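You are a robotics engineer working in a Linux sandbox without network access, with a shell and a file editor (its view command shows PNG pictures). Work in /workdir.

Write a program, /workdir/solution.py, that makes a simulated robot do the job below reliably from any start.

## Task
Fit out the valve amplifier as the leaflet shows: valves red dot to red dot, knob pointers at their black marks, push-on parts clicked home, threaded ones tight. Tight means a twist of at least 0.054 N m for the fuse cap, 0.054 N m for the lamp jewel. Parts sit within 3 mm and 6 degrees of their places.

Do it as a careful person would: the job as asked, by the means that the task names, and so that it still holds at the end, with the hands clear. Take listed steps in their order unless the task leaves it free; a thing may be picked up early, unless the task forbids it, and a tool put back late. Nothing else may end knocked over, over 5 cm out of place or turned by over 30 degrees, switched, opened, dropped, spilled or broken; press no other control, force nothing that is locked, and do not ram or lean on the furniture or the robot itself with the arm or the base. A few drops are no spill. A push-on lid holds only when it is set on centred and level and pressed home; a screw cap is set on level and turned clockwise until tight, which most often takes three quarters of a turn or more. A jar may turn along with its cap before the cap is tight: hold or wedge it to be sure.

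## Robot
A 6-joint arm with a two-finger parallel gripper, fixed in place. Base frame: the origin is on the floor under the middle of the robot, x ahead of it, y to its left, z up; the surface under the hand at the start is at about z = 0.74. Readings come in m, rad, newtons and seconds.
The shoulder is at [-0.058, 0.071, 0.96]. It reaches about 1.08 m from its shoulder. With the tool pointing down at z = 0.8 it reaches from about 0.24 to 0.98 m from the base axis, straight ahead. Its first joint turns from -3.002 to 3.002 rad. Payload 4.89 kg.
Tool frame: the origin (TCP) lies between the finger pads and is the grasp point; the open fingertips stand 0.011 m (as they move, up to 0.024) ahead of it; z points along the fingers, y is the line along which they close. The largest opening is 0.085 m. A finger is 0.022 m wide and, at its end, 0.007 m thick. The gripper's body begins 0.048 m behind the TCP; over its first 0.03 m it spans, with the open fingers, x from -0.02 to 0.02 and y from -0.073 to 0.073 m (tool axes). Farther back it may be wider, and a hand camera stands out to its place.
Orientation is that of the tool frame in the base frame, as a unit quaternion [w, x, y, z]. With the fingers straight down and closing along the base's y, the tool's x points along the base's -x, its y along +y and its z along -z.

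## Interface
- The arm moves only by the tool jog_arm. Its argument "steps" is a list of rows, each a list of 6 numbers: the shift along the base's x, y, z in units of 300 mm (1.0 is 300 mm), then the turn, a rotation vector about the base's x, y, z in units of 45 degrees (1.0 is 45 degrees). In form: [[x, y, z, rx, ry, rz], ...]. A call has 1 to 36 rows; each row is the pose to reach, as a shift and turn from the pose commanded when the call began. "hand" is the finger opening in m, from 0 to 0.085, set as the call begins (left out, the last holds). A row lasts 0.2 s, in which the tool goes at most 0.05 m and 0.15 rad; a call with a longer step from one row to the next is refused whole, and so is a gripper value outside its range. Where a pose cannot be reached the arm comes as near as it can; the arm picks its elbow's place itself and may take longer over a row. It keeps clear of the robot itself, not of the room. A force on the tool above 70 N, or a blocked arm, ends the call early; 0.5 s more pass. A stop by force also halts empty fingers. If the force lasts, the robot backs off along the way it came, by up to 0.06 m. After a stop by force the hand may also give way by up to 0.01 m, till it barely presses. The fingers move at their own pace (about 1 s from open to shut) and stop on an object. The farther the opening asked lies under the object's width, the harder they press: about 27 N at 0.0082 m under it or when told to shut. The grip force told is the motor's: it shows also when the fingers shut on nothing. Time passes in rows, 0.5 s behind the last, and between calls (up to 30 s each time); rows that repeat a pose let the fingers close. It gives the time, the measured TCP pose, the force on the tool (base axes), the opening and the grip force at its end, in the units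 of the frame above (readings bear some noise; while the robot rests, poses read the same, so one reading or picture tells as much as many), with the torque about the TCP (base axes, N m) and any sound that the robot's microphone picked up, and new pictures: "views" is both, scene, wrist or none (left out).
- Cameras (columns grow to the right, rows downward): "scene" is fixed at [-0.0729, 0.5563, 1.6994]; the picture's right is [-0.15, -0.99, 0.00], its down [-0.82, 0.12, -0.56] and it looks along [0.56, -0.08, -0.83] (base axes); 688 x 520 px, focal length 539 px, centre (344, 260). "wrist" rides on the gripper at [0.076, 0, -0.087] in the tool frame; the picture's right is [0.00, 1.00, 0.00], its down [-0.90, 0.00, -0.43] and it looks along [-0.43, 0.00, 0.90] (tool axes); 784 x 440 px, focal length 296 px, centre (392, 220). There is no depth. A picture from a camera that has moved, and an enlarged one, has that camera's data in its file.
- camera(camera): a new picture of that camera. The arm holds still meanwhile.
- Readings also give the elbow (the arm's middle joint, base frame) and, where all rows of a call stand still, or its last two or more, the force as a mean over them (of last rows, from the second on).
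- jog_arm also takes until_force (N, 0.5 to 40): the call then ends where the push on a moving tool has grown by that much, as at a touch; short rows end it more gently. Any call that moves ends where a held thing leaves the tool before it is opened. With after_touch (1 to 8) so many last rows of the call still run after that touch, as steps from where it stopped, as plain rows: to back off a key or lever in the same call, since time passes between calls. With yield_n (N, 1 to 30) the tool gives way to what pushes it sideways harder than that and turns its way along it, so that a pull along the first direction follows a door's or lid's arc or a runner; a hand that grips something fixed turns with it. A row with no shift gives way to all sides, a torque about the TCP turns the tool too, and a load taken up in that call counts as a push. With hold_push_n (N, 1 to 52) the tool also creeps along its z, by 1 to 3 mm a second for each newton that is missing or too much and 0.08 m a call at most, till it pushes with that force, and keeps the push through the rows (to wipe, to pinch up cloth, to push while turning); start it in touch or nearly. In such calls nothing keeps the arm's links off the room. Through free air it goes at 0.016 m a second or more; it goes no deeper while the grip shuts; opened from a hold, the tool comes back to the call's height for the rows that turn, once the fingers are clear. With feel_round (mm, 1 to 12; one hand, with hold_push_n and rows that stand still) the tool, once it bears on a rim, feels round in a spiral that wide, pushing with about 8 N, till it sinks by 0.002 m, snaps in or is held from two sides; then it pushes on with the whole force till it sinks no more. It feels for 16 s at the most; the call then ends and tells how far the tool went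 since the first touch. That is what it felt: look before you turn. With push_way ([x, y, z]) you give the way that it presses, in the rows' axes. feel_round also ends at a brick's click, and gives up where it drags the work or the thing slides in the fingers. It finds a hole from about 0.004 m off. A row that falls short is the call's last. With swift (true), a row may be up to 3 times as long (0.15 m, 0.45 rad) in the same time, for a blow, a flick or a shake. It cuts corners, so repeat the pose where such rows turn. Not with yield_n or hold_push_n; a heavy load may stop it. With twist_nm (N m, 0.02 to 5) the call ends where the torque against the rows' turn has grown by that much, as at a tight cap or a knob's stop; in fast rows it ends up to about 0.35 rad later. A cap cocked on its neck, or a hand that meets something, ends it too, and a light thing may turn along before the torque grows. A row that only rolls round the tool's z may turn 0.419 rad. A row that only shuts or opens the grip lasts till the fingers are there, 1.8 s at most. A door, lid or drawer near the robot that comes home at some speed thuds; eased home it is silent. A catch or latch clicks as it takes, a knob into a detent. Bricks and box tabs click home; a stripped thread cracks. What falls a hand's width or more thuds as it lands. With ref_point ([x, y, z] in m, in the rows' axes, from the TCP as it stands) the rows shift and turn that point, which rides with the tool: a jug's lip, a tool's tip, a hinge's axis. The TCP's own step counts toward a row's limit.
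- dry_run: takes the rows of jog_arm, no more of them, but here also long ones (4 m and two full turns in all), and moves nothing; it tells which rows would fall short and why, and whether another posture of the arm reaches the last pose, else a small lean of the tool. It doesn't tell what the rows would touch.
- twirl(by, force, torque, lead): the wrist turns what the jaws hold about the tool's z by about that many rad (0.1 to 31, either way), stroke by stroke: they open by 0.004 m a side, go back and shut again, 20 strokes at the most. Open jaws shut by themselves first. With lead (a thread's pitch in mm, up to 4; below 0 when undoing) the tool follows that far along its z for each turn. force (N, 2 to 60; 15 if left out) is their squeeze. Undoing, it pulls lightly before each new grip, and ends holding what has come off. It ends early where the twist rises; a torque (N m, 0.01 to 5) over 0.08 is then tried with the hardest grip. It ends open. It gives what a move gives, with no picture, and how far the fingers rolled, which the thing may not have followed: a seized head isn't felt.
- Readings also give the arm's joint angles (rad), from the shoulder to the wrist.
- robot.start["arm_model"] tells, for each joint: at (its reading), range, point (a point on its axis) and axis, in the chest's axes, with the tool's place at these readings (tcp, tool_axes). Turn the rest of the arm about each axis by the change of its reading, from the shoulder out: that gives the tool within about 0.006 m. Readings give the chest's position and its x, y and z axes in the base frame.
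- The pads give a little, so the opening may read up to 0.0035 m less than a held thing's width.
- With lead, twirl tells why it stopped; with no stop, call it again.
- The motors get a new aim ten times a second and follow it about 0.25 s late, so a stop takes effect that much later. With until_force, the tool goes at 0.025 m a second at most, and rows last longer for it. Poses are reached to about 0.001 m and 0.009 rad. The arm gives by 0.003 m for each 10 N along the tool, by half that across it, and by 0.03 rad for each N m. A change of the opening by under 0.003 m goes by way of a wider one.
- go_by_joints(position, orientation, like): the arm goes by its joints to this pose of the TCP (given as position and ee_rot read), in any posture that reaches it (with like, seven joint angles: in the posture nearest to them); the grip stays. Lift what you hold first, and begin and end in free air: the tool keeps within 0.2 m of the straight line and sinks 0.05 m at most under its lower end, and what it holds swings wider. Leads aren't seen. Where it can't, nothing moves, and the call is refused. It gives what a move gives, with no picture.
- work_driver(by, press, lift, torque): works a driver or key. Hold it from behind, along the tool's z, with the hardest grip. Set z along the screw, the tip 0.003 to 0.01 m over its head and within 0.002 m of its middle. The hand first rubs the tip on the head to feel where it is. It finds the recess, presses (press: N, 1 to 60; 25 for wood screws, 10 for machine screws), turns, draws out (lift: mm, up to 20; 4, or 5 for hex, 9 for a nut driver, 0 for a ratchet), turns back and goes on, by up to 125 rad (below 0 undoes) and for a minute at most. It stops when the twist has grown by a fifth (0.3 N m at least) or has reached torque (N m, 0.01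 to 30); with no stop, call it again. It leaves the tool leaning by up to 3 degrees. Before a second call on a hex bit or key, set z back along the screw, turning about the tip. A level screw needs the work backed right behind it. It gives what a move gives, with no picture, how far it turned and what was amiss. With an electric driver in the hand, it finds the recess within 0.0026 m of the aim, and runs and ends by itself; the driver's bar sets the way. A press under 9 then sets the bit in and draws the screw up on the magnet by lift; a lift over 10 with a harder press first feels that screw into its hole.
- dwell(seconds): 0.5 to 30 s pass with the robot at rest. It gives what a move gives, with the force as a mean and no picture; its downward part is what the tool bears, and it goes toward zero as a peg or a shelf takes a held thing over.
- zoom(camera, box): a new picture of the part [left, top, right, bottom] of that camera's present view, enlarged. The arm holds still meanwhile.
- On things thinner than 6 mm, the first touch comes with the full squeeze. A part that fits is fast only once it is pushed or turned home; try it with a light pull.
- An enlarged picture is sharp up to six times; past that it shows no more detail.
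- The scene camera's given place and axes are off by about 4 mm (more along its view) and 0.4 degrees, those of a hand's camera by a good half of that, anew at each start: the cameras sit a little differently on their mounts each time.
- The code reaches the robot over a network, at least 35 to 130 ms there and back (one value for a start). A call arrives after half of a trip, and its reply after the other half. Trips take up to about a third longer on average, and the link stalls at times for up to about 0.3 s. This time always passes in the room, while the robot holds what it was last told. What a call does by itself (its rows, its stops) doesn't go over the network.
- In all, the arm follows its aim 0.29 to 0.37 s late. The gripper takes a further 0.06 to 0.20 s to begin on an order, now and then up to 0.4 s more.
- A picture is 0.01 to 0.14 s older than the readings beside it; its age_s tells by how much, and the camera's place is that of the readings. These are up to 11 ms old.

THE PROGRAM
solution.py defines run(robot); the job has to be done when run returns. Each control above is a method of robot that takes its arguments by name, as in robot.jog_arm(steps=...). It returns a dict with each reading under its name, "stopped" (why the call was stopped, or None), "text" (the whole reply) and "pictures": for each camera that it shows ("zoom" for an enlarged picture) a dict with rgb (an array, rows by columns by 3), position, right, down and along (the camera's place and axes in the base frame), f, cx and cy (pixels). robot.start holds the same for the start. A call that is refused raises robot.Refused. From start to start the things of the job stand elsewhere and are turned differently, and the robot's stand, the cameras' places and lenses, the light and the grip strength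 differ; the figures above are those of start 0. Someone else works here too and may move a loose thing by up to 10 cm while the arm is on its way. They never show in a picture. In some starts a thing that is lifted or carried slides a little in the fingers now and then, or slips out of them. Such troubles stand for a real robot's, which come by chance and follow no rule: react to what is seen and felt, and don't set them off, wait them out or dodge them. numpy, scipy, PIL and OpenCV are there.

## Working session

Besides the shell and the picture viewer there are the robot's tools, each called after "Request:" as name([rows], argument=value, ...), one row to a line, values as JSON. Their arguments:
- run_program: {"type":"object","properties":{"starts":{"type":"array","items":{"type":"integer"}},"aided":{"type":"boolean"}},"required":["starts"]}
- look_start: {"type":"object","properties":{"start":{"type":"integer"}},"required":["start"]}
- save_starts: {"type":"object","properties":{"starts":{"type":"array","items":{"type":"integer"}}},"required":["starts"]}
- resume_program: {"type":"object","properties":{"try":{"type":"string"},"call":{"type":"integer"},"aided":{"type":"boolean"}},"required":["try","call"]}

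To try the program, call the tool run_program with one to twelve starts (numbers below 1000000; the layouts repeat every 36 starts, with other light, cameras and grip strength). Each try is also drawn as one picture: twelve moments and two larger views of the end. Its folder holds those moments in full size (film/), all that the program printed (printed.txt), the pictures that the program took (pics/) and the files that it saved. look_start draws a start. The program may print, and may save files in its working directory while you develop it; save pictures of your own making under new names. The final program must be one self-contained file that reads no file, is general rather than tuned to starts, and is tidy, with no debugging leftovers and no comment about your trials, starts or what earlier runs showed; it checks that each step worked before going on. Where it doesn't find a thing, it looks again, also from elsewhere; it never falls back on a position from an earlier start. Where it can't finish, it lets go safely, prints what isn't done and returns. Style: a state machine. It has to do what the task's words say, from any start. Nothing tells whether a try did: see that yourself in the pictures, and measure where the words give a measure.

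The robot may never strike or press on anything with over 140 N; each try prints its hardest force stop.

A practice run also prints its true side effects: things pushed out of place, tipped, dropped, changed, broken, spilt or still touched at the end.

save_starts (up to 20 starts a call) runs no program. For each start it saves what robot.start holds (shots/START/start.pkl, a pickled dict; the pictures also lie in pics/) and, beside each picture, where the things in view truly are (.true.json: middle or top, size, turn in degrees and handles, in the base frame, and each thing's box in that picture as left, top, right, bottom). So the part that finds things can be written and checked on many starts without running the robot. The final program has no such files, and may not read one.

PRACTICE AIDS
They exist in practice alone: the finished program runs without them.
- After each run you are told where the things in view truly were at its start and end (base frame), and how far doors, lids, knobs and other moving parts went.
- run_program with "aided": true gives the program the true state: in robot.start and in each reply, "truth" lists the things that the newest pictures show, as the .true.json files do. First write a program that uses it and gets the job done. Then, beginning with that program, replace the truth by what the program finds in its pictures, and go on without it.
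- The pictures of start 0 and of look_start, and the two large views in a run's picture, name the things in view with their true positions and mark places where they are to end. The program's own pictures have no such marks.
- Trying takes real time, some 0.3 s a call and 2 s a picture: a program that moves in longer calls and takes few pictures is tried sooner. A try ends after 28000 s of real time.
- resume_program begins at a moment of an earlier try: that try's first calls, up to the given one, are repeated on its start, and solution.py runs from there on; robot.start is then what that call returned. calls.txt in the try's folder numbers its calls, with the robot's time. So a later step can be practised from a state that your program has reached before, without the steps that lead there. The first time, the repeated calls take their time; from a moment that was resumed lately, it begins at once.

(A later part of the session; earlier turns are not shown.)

Request:
run_program(starts=[308,286,299,301,295,296,297,310,320,323,289,293])

```text
start 308: the program ran to its end; ended at 11 s after 11 calls; force stops 0; side effects: none; picture: runs/027_start308/film.png
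truly, at the start (base frame, m): amplifier chassis middle [0.272, -0.375, 0.805], turned -113.0 degrees; small valve middle [0.489, -0.137, 0.766], turned 93.0 degrees; valve shield middle [0.573, -0.103, 0.769], turned 99.0 degrees; small valve middle [0.477, -0.206, 0.779], turned -175.0 degrees; valve shield middle [0.49, -0.022, 0.769], turned 82.0 degrees; small valve middle [0.542, -0.196, 0.766], turned -76.0 degrees; valve shield middle [0.401, -0.102, 0.769], turned -67.0 degrees; output valve middle [0.182, -0.7, 0.788], turned -158.0 degrees; output valve middle [0.231, -0.738, 0.788], turned -83.0 degrees; rectifier valve middle [-0.008, -0.561, 0.756], turned -137.0 degrees; pointer knob middle [-0.008, -0.685, 0.748], turned 27.0 degrees; pointer knob middle [0.072, -0.76, 0.748], turned -176.0 degrees; pointer knob middle [-0.034, -0.63, 0.748], turned -63.0 degrees; fuse cap middle [0.456, -0.631, 0.751], turned 164.0 degrees; lamp jewel middle [0.194, -0.847, 0.749], turned 61.0 degrees
truly, at the end (base frame, m): amplifier chassis middle [0.272, -0.375, 0.805], turned -113.0 degrees; small valve middle [0.489, -0.137, 0.766], turned 93.0 degrees; valve shield middle [0.573, -0.103, 0.769], turned 99.0 degrees; small valve middle [0.477, -0.206, 0.779], turned -175.0 degrees; valve shield middle [0.49, -0.022, 0.769], turned 82.0 degrees; small valve middle [0.542, -0.196, 0.766], turned -76.0 degrees; valve shield middle [0.401, -0.102, 0.769], turned -67.0 degrees; output valve middle [0.182, -0.7, 0.788], turned -158.0 degrees; output valve middle [0.231, -0.738, 0.788], turned -83.0 degrees; rectifier valve middle [-0.008, -0.561, 0.756], turned -137.0 degrees; pointer knob middle [-0.008, -0.685, 0.748], turned 27.0 degrees; pointer knob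 middle [0.072, -0.76, 0.748], turned -176.0 degrees; pointer knob middle [-0.034, -0.63, 0.748], turned -63.0 degrees; fuse cap middle [0.456, -0.631, 0.751], turned 164.0 degrees; lamp jewel middle [0.194, -0.847, 0.749], turned 61.0 degrees
Trouble: it found no way there; nothing moved
Trouble: it found no way there; nothing moved
Trouble: it found no way there; nothing moved
Trouble: it found no way there; nothing moved
Trouble: it found no way there; nothing moved
Not done: small valve
Not done: small valve
Not done: small valve
Not done: valve shield
Not done: valve shield
Not done: valve shield
Not done: output valve
Not done: output valve
Not done: rectifier valve
Not done: glass fuse
Not done: fuse cap
Not done: lamp jewel
Not done: pointer knob
Not done: pointer knob
Not done: pointer knob

start 286: the program ran to its end; ended at 1415 s after 618 calls; force stops 0; side effects: none; picture: runs/027_start286/film.png
truly, at the start (base frame, m): amplifier chassis middle [0.875, -0.142, 0.805], turned -11.0 degrees; small valve middle [0.596, 0.169, 0.766], turned 170.0 degrees; valve shield middle [0.674, 0.382, 0.769], turned -178.0 degrees; small valve middle [0.728, 0.25, 0.766], turned -111.0 degrees; valve shield middle [0.667, 0.255, 0.769], turned -9.0 degrees; small valve middle [0.774, 0.285, 0.766], turned 150.0 degrees; valve shield middle [0.696, 0.319, 0.769], turned 152.0 degrees; output valve middle [0.748, -0.335, 0.788], turned -118.0 degrees; output valve middle [0.81, -0.333, 0.788], turned -43.0 degrees; rectifier valve middle [0.588, -0.262, 0.756], turned -101.0 degrees; pointer knob middle [0.692, -0.434, 0.748], turned -140.0 degrees; pointer knob middle [0.569, -0.406, 0.748], turned 94.0 degrees; pointer knob middle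 [0.817, -0.418, 0.748], turned -1.0 degrees; fuse cap middle [0.526, -0.285, 0.751], turned 116.0 degrees; lamp jewel middle [0.614, -0.06, 0.749], turned 82.0 degrees
truly, at the end (base frame, m): amplifier chassis middle [0.875, -0.142, 0.805], turned -11.0 degrees; small valve middle [0.717, -0.118, 0.826], turned -12.0 degrees; valve shield middle [0.824, -0.14, 0.831], turned -70.0 degrees; small valve middle [0.771, -0.129, 0.826], turned -11.0 degrees; valve shield middle [0.717, -0.118, 0.831], turned 39.0 degrees; small valve middle [0.824, -0.14, 0.826], turned -11.0 degrees; valve shield middle [0.77, -0.129, 0.831], turned 1.0 degrees; output valve middle [0.957, -0.167, 0.841], turned -12.0 degrees; output valve middle [0.893, -0.154, 0.841], turned -11.0 degrees; rectifier valve middle [1.021, -0.179, 0.85], turned -12.0 degrees; pointer knob middle [0.787, -0.192, 0.809], turned -12.0 degrees; pointer knob middle [0.84, -0.202, 0.809], turned -11.0 degrees; pointer knob middle [0.733, -0.181, 0.809], turned -12.0 degrees; fuse cap middle [0.935, -0.223, 0.823], turned -154.0 degrees; lamp jewel middle [1.009, -0.238, 0.812], turned 101.0 degrees; leaflet middle [0.973, 0.221, 0.873], turned -88.0 degrees
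Trouble: the rectifier valve is no longer in its place

start 299: the program ran to its end; ended at 1175 s after 500 calls; force stops 0; side effects: none; picture: runs/027_start299/film.png
truly, at the start (base frame, m): amplifier chassis middle [0.444, -0.413, 0.805], turned -140.0 degrees; small valve middle [0.575, -0.172, 0.779], turned -106.0 degrees; valve shield middle [0.676, -0.061, 0.769], turned -27.0 degrees; small valve middle [0.612, -0.204, 0.779], turned -171.0 degrees; valve shield middle [0.727, -0.163, 0.769], turned -8.0 degrees; small valve middle [0.711, -0.285, 0.766], turned -174.0 degrees; valve shield middle [0.764, -0.045, 0.769], turned 24.0 degrees; output valve middle [0.274, -0.645, 0.788], turned -172.0 degrees; output valve middle [0.312, -0.694, 0.788], turned -97.0 degrees; rectifier valve middle [0.097, -0.573, 0.756], turned -151.0 degrees; pointer knob middle [0.148, -0.792, 0.748], turned -52.0 degrees; pointer knob middle [0.15, -0.682, 0.748], turned -149.0 degrees; pointer knob middle [0.251, -0.75, 0.748], turned 68.0 degrees; fuse cap middle [0.32, -0.28, 0.751], turned -91.0 degrees; lamp jewel middle [0.41, -0.662, 0.749], turned -103.0 degrees; valve holder middle [0.628, -0.218, 0.753], turned -131.0 degrees
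truly, at the end (base frame, m): amplifier chassis middle [0.444, -0.413, 0.805], turned -140.0 degrees; small valve middle [0.519, -0.339, 0.826], turned -139.0 degrees; valve shield middle [0.519, -0.339, 0.831], turned -106.0 degrees; small valve middle [0.561, -0.303, 0.826], turned -138.0 degrees; valve shield middle [0.561, -0.304, 0.831], turned -117.0 degrees; small valve middle [0.477, -0.375, 0.826], turned -139.0 degrees; valve shield middle [0.477, -0.375, 0.831], turned -86.0 degrees; output valve middle [0.424, -0.42, 0.841], turned -140.0 degrees; output valve middle [0.374, -0.462, 0.841], turned -139.0 degrees; rectifier valve middle [0.325, -0.505, 0.85], turned -138.0 degrees; pointer knob middle [0.418, -0.349, 0.809], turned -139.0 degrees; pointer knob middle [0.502, -0.278, 0.809], turned -140.0 degrees; pointer knob middle [0.46, -0.313, 0.809], turned -140.0 degrees; fuse cap middle [0.343, -0.41, 0.823], turned -171.0 degrees; lamp jewel middle [0.286, -0.459, 0.812], turned -122.0 degrees; valve holder middle [0.627, -0.218, 0.753], turned -131.0 degrees

start 301: the program ran to its end; ended at 1172 s after 513 calls; force stops 0; side effects: none; picture: runs/027_start301/film.png
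truly, at the start (base frame, m): amplifier chassis middle [0.251, 0.75, 0.805], turned -103.0 degrees; small valve middle [-0.049, 0.539, 0.766], turned -92.0 degrees; valve shield middle [0.049, 0.53, 0.769], turned 93.0 degrees; small valve middle [-0.15, 0.574, 0.766], turned 172.0 degrees; valve shield middle [0.033, 0.582, 0.769], turned 164.0 degrees; small valve middle [-0.017, 0.717, 0.766], turned -161.0 degrees; valve shield middle [0.029, 0.663, 0.769], turned 28.0 degrees; output valve middle [0.449, 0.665, 0.788], turned -30.0 degrees; output valve middle [0.449, 0.727, 0.788], turned 45.0 degrees; rectifier valve middle [0.451, 0.533, 0.756], turned -102.0 degrees; pointer knob middle [0.541, 0.564, 0.748], turned 175.0 degrees; pointer knob middle [0.611, 0.809, 0.748], turned 132.0 degrees; pointer knob middle [0.456, 0.871, 0.748], turned 58.0 degrees; fuse cap middle [0.542, 0.621, 0.751], turned -169.0 degrees; lamp jewel middle [0.521, 0.475, 0.749], turned -3.0 degrees
truly, at the end (base frame, m): amplifier chassis middle [0.251, 0.75, 0.805], turned -103.0 degrees; small valve middle [0.268, 0.854, 0.826], turned -104.0 degrees; valve shield middle [0.255, 0.8, 0.831], turned 50.0 degrees; small valve middle [0.255, 0.8, 0.826], turned -104.0 degrees; valve shield middle [0.268, 0.854, 0.831], turned 11.0 degrees; small valve middle [0.28, 0.907, 0.826], turned -104.0 degrees; valve shield middle [0.28, 0.907, 0.831], turned 45.0 degrees; output valve middle [0.223, 0.669, 0.841], turned -104.0 degrees; output valve middle [0.238, 0.732, 0.841], turned -103.0 degrees; rectifier valve middle [0.208, 0.606, 0.85], turned -104.0 degrees; pointer knob middle [0.192, 0.787, 0.809], turned -104.0 degrees; pointer knob middle [0.205, 0.84, 0.809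], turned -103.0 degrees; pointer knob middle [0.218, 0.894, 0.809], turned -103.0 degrees; fuse cap middle [0.167, 0.693, 0.823], turned 133.0 degrees; lamp jewel middle [0.15, 0.62, 0.812], turned -15.0 degrees; valve holder middle [0.449, 0.665, 0.753], turned 0.0 degrees

start 295: the program ran to its end; ended at 1449 s after 601 calls; force stops 0; side effects: none; picture: runs/027_start295/film.png
truly, at the start (base frame, m): amplifier chassis middle [0.844, -0.047, 0.805], turned 169.0 degrees; small valve middle [0.677, 0.206, 0.766], turned 164.0 degrees; valve shield middle [0.653, 0.403, 0.769], turned -13.0 degrees; small valve middle [0.703, 0.356, 0.766], turned 48.0 degrees; valve shield middle [0.544, 0.297, 0.769], turned 131.0 degrees; small valve middle [0.741, 0.228, 0.75], turned -11.0 degrees; valve shield middle [0.773, 0.396, 0.769], turned 27.0 degrees; output valve middle [0.727, -0.25, 0.788], turned -123.0 degrees; output valve middle [0.79, -0.302, 0.782], turned -162.0 degrees; rectifier valve middle [0.557, -0.286, 0.756], turned -100.0 degrees; pointer knob middle [0.685, -0.337, 0.748], turned -99.0 degrees; pointer knob middle [0.769, -0.363, 0.748], turned 178.0 degrees; pointer knob middle [0.689, -0.417, 0.748], turned -132.0 degrees; fuse cap middle [0.542, -0.197, 0.751], turned -179.0 degrees; lamp jewel middle [0.549, -0.38, 0.749], turned -107.0 degrees
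truly, at the end (base frame, m): amplifier chassis middle [0.844, -0.047, 0.805], turned 169.0 degrees; small valve middle [1.003, -0.07, 0.826], turned 168.0 degrees; valve shield middle [0.895, -0.049, 0.831], turned 136.0 degrees; small valve middle [0.949, -0.06, 0.826], turned 167.0 degrees; valve shield middle [0.949, -0.06, 0.831], turned 0.0 degrees; small valve middle [0.895, -0.049, 0.826], turned 170.0 degrees; valve shield middle [1.003, -0.07, 0.831], turned 46.0 degrees; output valve middle [0.826, -0.036, 0.841], turned 169.0 degrees; output valve middle [0.763, -0.023, 0.841], turned 170.0 degrees; rectifier valve middle [0.699, -0.011, 0.85], turned 169.0 degrees; pointer knob middle [0.933, 0.003, 0.809], turned 169.0 degrees; pointer knob middle [0.987, -0.008, 0.809], turned 169.0 degrees; pointer knob middle [0.879, 0.013, 0.809], turned 169.0 degrees; fuse cap middle [0.784, 0.034, 0.823], turned 90.0 degrees; lamp jewel middle [0.71, 0.048, 0.812], turned 143.0 degrees; valve holder middle [0.727, -0.25, 0.753], turned -93.0 degrees
Trouble: the rectifier valve is not where it was seen

start 296: the program ran to its end; ended at 1200 s after 539 calls; force stops 0; side effects: none; picture: runs/027_start296/film.png
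truly, at the start (base frame, m): amplifier chassis middle [0.853, -0.196, 0.805], turned -95.0 degrees; small valve middle [0.708, -0.024, 0.766], turned -101.0 degrees; valve shield middle [0.651, 0.163, 0.769], turned 15.0 degrees; small valve middle [0.819, 0.101, 0.779], turned -131.0 degrees; valve shield middle [0.668, 0.097, 0.769], turned 93.0 degrees; small valve middle [0.89, 0.06, 0.766], turned 135.0 degrees; valve shield middle [0.704, 0.177, 0.769], turned 56.0 degrees; output valve middle [0.766, -0.548, 0.782], turned 64.0 degrees; output valve middle [0.958, -0.519, 0.782], turned 123.0 degrees; rectifier valve middle [0.763, -0.456, 0.797], turned -73.0 degrees; pointer knob middle [0.639, -0.496, 0.748], turned 105.0 degrees; pointer knob middle [0.864, -0.568, 0.748], turned -52.0 degrees; fuse cap middle [0.63, -0.299, 0.751], turned -88.0 degrees; lamp jewel middle [0.636, -0.584, 0.749], turned -28.0 degrees
truly, at the end (base frame, m): amplifier chassis middle [0.853, -0.196, 0.805], turned -95.0 degrees; small valve middle [0.855, -0.091, 0.826], turned -95.0 degrees; valve shield middle [0.85, -0.145, 0.831], turned -81.0 degrees; small valve middle [0.85, -0.145, 0.826], turned -93.0 degrees; valve shield middle [0.86, -0.036, 0.831], turned -22.0 degrees; small valve middle [0.86, -0.036, 0.827], turned -94.0 degrees; valve shield middle [0.855, -0.091, 0.831], turned 1.0 degrees; output valve middle [0.837, -0.28, 0.841], turned -95.0 degrees; output valve middle [0.843, -0.215, 0.841], turned -97.0 degrees; rectifier valve middle [0.831, -0.345, 0.85], turned -95.0 degrees; pointer knob middle [0.799, -0.058, 0.809], turned -95.0 degrees; pointer knob middle [0.789, -0.168, 0.809], turned -95.0 degrees; pointer knob middle [0.794,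 -0.113, 0.809], turned -96.0 degrees; fuse cap middle [0.778, -0.264, 0.823], turned -123.0 degrees; lamp jewel middle [0.771, -0.339, 0.812], turned -11.0 degrees; valve holder middle [0.825, -0.454, 0.753], turned -88.0 degrees
Trouble: the pointer knob is not between the fingers

start 297: the program ran to its end; ended at 1357 s after 559 calls; force stops 0; side effects: none; picture: runs/027_start297/film.png
truly, at the start (base frame, m): amplifier chassis middle [0.634, 0.386, 0.805], turned 118.0 degrees; small valve middle [0.377, 0.561, 0.766], turned -48.0 degrees; valve shield middle [0.319, 0.525, 0.769], turned -29.0 degrees; small valve middle [0.393, 0.675, 0.766], turned 73.0 degrees; valve shield middle [0.251, 0.603, 0.769], turned 28.0 degrees; small valve middle [0.455, 0.669, 0.766], turned 41.0 degrees; valve shield middle [0.412, 0.737, 0.769], turned 37.0 degrees; output valve middle [0.813, 0.179, 0.788], turned -78.0 degrees; output valve middle [0.938, 0.296, 0.782], turned -3.0 degrees; rectifier valve middle [0.767, 0.138, 0.797], turned -33.0 degrees; pointer knob middle [0.945, 0.216, 0.748], turned -50.0 degrees; pointer knob middle [0.857, 0.082, 0.748], turned 19.0 degrees; pointer knob middle [0.989, 0.395, 0.748], turned -44.0 degrees; fuse cap middle [1.007, 0.14, 0.751], turned 68.0 degrees; lamp jewel middle [0.96, 0.167, 0.749], turned 29.0 degrees
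truly, at the end (base frame, m): amplifier chassis middle [0.634, 0.386, 0.805], turned 118.0 degrees; small valve middle [0.715, 0.248, 0.826], turned 117.0 degrees; valve shield middle [0.715, 0.248, 0.831], turned -161.0 degrees; small valve middle [0.664, 0.346, 0.826], turned 117.0 degrees; valve shield middle [0.664, 0.345, 0.831], turned -155.0 degrees; small valve middle [0.689, 0.297, 0.826], turned 118.0 degrees; valve shield middle [0.689, 0.297, 0.831], turned -146.0 degrees; output valve middle [0.632, 0.408, 0.841], turned 118.0 degrees; output valve middle [0.602, 0.465, 0.841], turned 118.0 degrees; rectifier valve middle [0.572, 0.523, 0.85], turned 118.0 degrees; pointer knob middle [0.753, 0.3, 0.809], turned 118.0 degrees; pointer knob middle [0.728, 0.348, 0.809], turned 118.0 degrees; pointer knob middle [0.702, 0.397, 0.809], turned 118.0 degrees; fuse cap middle [0.659, 0.484, 0.823], turned -55.0 degrees; lamp jewel middle [0.625, 0.551, 0.812], turned -1.0 degrees; valve holder middle [0.813, 0.179, 0.753], turned -48.0 degrees
Trouble: the pointer knob is not between the fingers

start 310: the program ran to its end; ended at 1277 s after 670 calls; force stops 0; side effects: none; picture: runs/027_start310/film.png
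truly, at the start (base frame, m): amplifier chassis middle [0.836, -0.261, 0.805], turned 2.0 degrees; glass fuse middle [0.744, 0.031, 0.76], turned -84.0 degrees; small valve middle [0.581, 0.173, 0.766], turned -12.0 degrees; valve shield middle [0.548, 0.222, 0.769], turned 15.0 degrees; small valve middle [0.649, 0.02, 0.779], turned -124.0 degrees; valve shield middle [0.651, 0.127, 0.769], turned -167.0 degrees; small valve middle [0.728, 0.149, 0.766], turned -20.0 degrees; valve shield middle [0.81, 0.066, 0.769], turned -124.0 degrees; output valve middle [0.798, -0.426, 0.788], turned -133.0 degrees; output valve middle [0.858, -0.44, 0.788], turned -58.0 degrees; rectifier valve middle [0.737, -0.412, 0.797], turned -88.0 degrees; pointer knob middle [0.557, -0.615, 0.748], turned -39.0 degrees; pointer knob middle [0.715, -0.533, 0.748], turned -113.0 degrees; pointer knob middle [0.782, -0.536, 0.748], turned 25.0 degrees; fuse cap middle [0.617, -0.61, 0.751], turned -86.0 degrees; lamp jewel middle [0.659, -0.418, 0.749], turned -24.0 degrees
truly, at the end (base frame, m): amplifier chassis middle [0.836, -0.261, 0.805], turned 2.0 degrees; small valve middle [0.786, -0.27, 0.826], turned 2.0 degrees; valve shield middle [0.786, -0.27, 0.831], turned 76.0 degrees; small valve middle [0.676, -0.274, 0.826], turned 2.0 degrees; valve shield middle [0.731, -0.272, 0.831], turned -106.0 degrees; small valve middle [0.731, -0.272, 0.826], turned 1.0 degrees; valve shield middle [0.676, -0.274, 0.831], turned -63.0 degrees; output valve middle [0.856, -0.268, 0.841], turned 2.0 degrees; output valve middle [0.921, -0.266, 0.841], turned 1.0 degrees; rectifier valve middle [0.986, -0.264, 0.85], turned 3.0 degrees; pointer knob middle [0.816, -0.327, 0.809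], turned 2.0 degrees; pointer knob middle [0.706, -0.331, 0.809], turned 2.0 degrees; pointer knob middle [0.761, -0.329, 0.809], turned 2.0 degrees; fuse cap middle [0.913, -0.326, 0.823], turned 175.0 degrees; lamp jewel middle [0.988, -0.324, 0.812], turned 7.0 degrees; valve holder middle [0.798, -0.426, 0.753], turned -103.0 degrees

start 320: the program ran to its end; ended at 1251 s after 533 calls; force stops 0; side effects: none; picture: runs/027_start320/film.png
truly, at the start (base frame, m): amplifier chassis middle [0.72, 0.023, 0.805], turned -75.0 degrees; glass fuse middle [0.793, 0.37, 0.76], turned -66.0 degrees; small valve middle [0.576, 0.28, 0.766], turned -25.0 degrees; valve shield middle [0.537, 0.143, 0.769], turned 120.0 degrees; small valve middle [0.706, 0.331, 0.779], turned -106.0 degrees; valve shield middle [0.678, 0.478, 0.769], turned 93.0 degrees; small valve middle [0.752, 0.351, 0.779], turned -6.0 degrees; valve shield middle [0.605, 0.507, 0.769], turned -54.0 degrees; output valve middle [0.723, -0.24, 0.788], turned -119.0 degrees; output valve middle [0.76, -0.324, 0.782], turned -60.0 degrees; rectifier valve middle [0.628, -0.322, 0.756], turned 22.0 degrees; pointer knob middle [0.685, -0.469, 0.748], turned 95.0 degrees; pointer knob middle [0.77, -0.401, 0.748], turned -119.0 degrees; pointer knob middle [0.931, -0.344, 0.748], turned -15.0 degrees; fuse cap middle [0.54, -0.206, 0.751], turned 15.0 degrees; lamp jewel middle [0.527, 0.007, 0.749], turned -19.0 degrees
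truly, at the end (base frame, m): amplifier chassis middle [0.72, 0.023, 0.805], turned -75.0 degrees; small valve middle [0.671, 0.175, 0.826], turned -75.0 degrees; valve shield middle [0.671, 0.175, 0.831], turned 145.0 degrees; small valve middle [0.685, 0.122, 0.826], turned -74.0 degrees; valve shield middle [0.685, 0.122, 0.831], turned 148.0 degrees; small valve middle [0.699, 0.069, 0.826], turned -75.0 degrees; valve shield middle [0.699, 0.069, 0.831], turned -179.0 degrees; output valve middle [0.717, 0.001, 0.841], turned -75.0 degrees; output valve middle [0.734, -0.061, 0.841], turned -75.0 degrees; rectifier valve middle [0.751, -0.124, 0.85], turned -75.0 degrees; pointer knob middle [0.65, 0.027, 0.809], turned -76.0 degrees; pointer knob middle [0.622, 0.133, 0.809], turned -75.0 degrees; pointer knob middle [0.636, 0.08, 0.809], turned -75.0 degrees; fuse cap middle [0.673, -0.067, 0.823], turned 0.0 degrees; lamp jewel middle [0.693, -0.14, 0.812], turned 21.0 degrees; leaflet middle [0.984, 0.316, 0.873], turned -90.0 degrees

start 323: the program ran to its end; ended at 1124 s after 515 calls; force stops 0; side effects: none; picture: runs/027_start323/film.png
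truly, at the start (base frame, m): amplifier chassis middle [0.513, -0.359, 0.805], turned -131.0 degrees; small valve middle [0.632, -0.041, 0.766], turned -40.0 degrees; valve shield middle [0.559, -0.067, 0.769], turned -67.0 degrees; small valve middle [0.693, -0.158, 0.779], turned -176.0 degrees; valve shield middle [0.777, 0.004, 0.769], turned -120.0 degrees; small valve middle [0.767, -0.141, 0.766], turned 94.0 degrees; valve shield middle [0.724, -0.077, 0.769], turned -172.0 degrees; output valve middle [0.33, -0.54, 0.788], turned -165.0 degrees; output valve middle [0.524, -0.719, 0.782], turned -14.0 degrees; rectifier valve middle [0.186, -0.488, 0.756], turned 27.0 degrees; pointer knob middle [0.196, -0.599, 0.748], turned -90.0 degrees; pointer knob middle [0.276, -0.753, 0.748], turned 73.0 degrees; pointer knob middle [0.263, -0.68, 0.748], turned -116.0 degrees; fuse cap middle [0.342, -0.295, 0.751], turned -25.0 degrees; lamp jewel middle [0.276, -0.612, 0.749], turned -54.0 degrees; valve holder middle [0.33, -0.54, 0.753], turned -135.0 degrees
truly, at the end (base frame, m): amplifier chassis middle [0.512, -0.359, 0.805], turned -131.0 degrees; small valve middle [0.539, -0.316, 0.826], turned -131.0 degrees; valve shield middle [0.611, -0.233, 0.831], turned -118.0 degrees; small valve middle [0.611, -0.233, 0.826], turned -130.0 degrees; valve shield middle [0.539, -0.316, 0.831], turned 111.0 degrees; small valve middle [0.575, -0.274, 0.826], turned -132.0 degrees; valve shield middle [0.575, -0.274, 0.831], turned 157.0 degrees; output valve middle [0.493, -0.369, 0.841], turned -131.0 degrees; output valve middle [0.451, -0.418, 0.841], turned -131.0 degrees; rectifier valve middle [0.408, -0.467, 0.85], turned -130.0 degrees; pointer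 knob middle [0.549, -0.216, 0.809], turned -131.0 degrees; pointer knob middle [0.477, -0.299, 0.809], turned -130.0 degrees; pointer knob middle [0.513, -0.258, 0.809], turned -131.0 degrees; fuse cap middle [0.412, -0.371, 0.823], turned -66.0 degrees; lamp jewel middle [0.363, -0.428, 0.812], turned -85.0 degrees; leaflet middle [0.875, -0.36, 0.873], turned -138.0 degrees

start 289: the program ran to its end; ended at 1224 s after 546 calls; force stops 0; side effects: none; picture: runs/027_start289/film.png
truly, at the start (base frame, m): amplifier chassis middle [0.607, -0.467, 0.805], turned -138.0 degrees; small valve middle [0.705, -0.121, 0.766], turned -8.0 degrees; valve shield middle [0.891, -0.138, 0.769], turned -4.0 degrees; small valve middle [0.829, -0.155, 0.766], turned -163.0 degrees; valve shield middle [0.638, -0.205, 0.769], turned 14.0 degrees; small valve middle [0.836, -0.205, 0.766], turned 38.0 degrees; valve shield middle [0.758, -0.079, 0.769], turned -116.0 degrees; output valve middle [0.4, -0.611, 0.788], turned -165.0 degrees; output valve middle [0.475, -0.728, 0.782], turned -169.0 degrees; rectifier valve middle [0.331, -0.495, 0.756], turned -75.0 degrees; pointer knob middle [0.213, -0.653, 0.748], turned 26.0 degrees; pointer knob middle [0.309, -0.663, 0.748], turned -17.0 degrees; pointer knob middle [0.419, -0.802, 0.748], turned -125.0 degrees; fuse cap middle [0.55, -0.258, 0.751], turned 43.0 degrees; lamp jewel middle [0.454, -0.359, 0.749], turned 19.0 degrees; valve holder middle [0.4, -0.611, 0.753], turned -135.0 degrees
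truly, at the end (base frame, m): amplifier chassis middle [0.607, -0.466, 0.805], turned -138.0 degrees; small valve middle [0.68, -0.39, 0.826], turned -138.0 degrees; valve shield middle [0.639, -0.427, 0.831], turned -142.0 degrees; small valve middle [0.639, -0.427, 0.826], turned -138.0 degrees; valve shield middle [0.721, -0.354, 0.831], turned 136.0 degrees; small valve middle [0.722, -0.354, 0.826], turned -136.0 degrees; valve shield middle [0.68, -0.39, 0.831], turned -134.0 degrees; output valve middle [0.587, -0.474, 0.841], turned -138.0 degrees; output valve middle [0.539, -0.517, 0.841], turned -138.0 degrees; rectifier valve middle [0.49, -0.561, 0.85], turned -138.0 degrees; pointer knob middle [0.58, -0.403, 0.809], turned -138.0 degrees; pointer knob middle [0.662, -0.329, 0.809], turned -138.0 degrees; pointer knob middle [0.621, -0.366, 0.809], turned -138.0 degrees; fuse cap middle [0.506, -0.466, 0.823], turned -5.0 degrees; lamp jewel middle [0.45, -0.516, 0.812], turned -19.0 degrees; valve holder middle [0.808, -0.272, 0.753], turned -128.0 degrees
Trouble: the pointer knob could not be carried

start 293: the program ran to its end; ended at 1163 s after 518 calls; force stops 0; side effects: none; picture: runs/027_start293/film.png
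truly, at the start (base frame, m): amplifier chassis middle [0.694, 0.231, 0.805], turned -135.0 degrees; small valve middle [0.365, 0.323, 0.766], turned -136.0 degrees; valve shield middle [0.435, 0.208, 0.769], turned -164.0 degrees; small valve middle [0.363, 0.484, 0.766], turned 46.0 degrees; valve shield middle [0.346, 0.426, 0.769], turned -10.0 degrees; small valve middle [0.442, 0.461, 0.766], turned -28.0 degrees; valve shield middle [0.271, 0.336, 0.769], turned 165.0 degrees; output valve middle [0.878, 0.128, 0.788], turned -73.0 degrees; output valve middle [0.92, 0.174, 0.788], turned 2.0 degrees; rectifier valve middle [0.836, 0.083, 0.797], turned -28.0 degrees; pointer knob middle [1.02, -0.071, 0.748], turned -101.0 degrees; pointer knob middle [0.78, -0.038, 0.748], turned -80.0 degrees; pointer knob middle [0.993, 0.21, 0.748], turned -101.0 degrees; fuse cap middle [0.85, -0.031, 0.751], turned -30.0 degrees; lamp jewel middle [0.902, 0.045, 0.749], turned 72.0 degrees
truly, at the end (base frame, m): amplifier chassis middle [0.694, 0.231, 0.805], turned -135.0 degrees; small valve middle [0.762, 0.311, 0.826], turned -135.0 degrees; valve shield middle [0.801, 0.35, 0.831], turned -19.0 degrees; small valve middle [0.724, 0.272, 0.826], turned -135.0 degrees; valve shield middle [0.762, 0.311, 0.831], turned -85.0 degrees; small valve middle [0.801, 0.35, 0.826], turned -134.0 degrees; valve shield middle [0.723, 0.272, 0.831], turned 90.0 degrees; output valve middle [0.674, 0.223, 0.841], turned -135.0 degrees; output valve middle [0.628, 0.177, 0.841], turned -135.0 degrees; rectifier valve middle [0.582, 0.131, 0.85], turned -134.0 degrees; pointer knob middle [0.663, 0.294, 0.809], turned -135.0 degrees; pointer knob middle [0.702, 0.333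, 0.809], turned -135.0 degrees; pointer knob middle [0.741, 0.371, 0.809], turned -135.0 degrees; fuse cap middle [0.593, 0.227, 0.823], turned -119.0 degrees; lamp jewel middle [0.54, 0.174, 0.812], turned 8.0 degrees; valve holder middle [0.878, 0.128, 0.753], turned -43.0 degrees
Trouble: the pointer knob is not between the fingers
```

```bash
cd /workdir; ls; ls dev dev/src; wc -l dev/src/*
```

```text
__pycache__
dev
pics
runs
shots
solution.py
start0
view
dev:
ana.py
ana2.py
base0.py
build.sh
calib0.pkl
calib0.py
circ0.py
dry_sets.pkl
exp1.py
exp2.py
exp3.py
expA.py
expB.py
expC.py
expD.py
expE.py
fake.py
hand0.py
known.py
layout.py
lib.py
load.py
log.txt
look_test.py
mont.py
old_solution_014.py
overview.py
plan_test.py
plot.py
rec.py
rect0.py
src
src_ctx3
src_ctx4
src_ctx5
sub.py
t_157.py
t_236.py
t_cap.py
t_col.py
t_dry.py
t_dry2.py
t_dry3.py
t_dry4.py
t_dry5.py
t_dry6.py
t_dry7.py
t_easel.py
t_find.py
t_find2.py
t_find3.py
t_held.py
t_hover.py
t_lab.py
t_ly.py
t_ly2.py
t_mean.py
t_meas.py
t_over.py
t_prof.py
t_sheet.py
t_sheet2.py
t_stage.py
t_surv.py
t_sys.py
t_wb.py
table0.py
table1.py
table2.py
tables.pkl

dev/src:
00_head.py
10_geometry.py
20_world.py
30_plan.py
40_arm.py
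50_view.py
55_find.py
60_measure.py
70_eyes.py
80_job.py
   66 dev/src/00_head.py
  150 dev/src/10_geometry.py
  131 dev/src/20_world.py
  272 dev/src/30_plan.py
   94 dev/src/40_arm.py
  191 dev/src/50_view.py
  234 dev/src/55_find.py
  127 dev/src/60_measure.py
  164 dev/src/70_eyes.py
  316 dev/src/80_job.py
 1745 total
```

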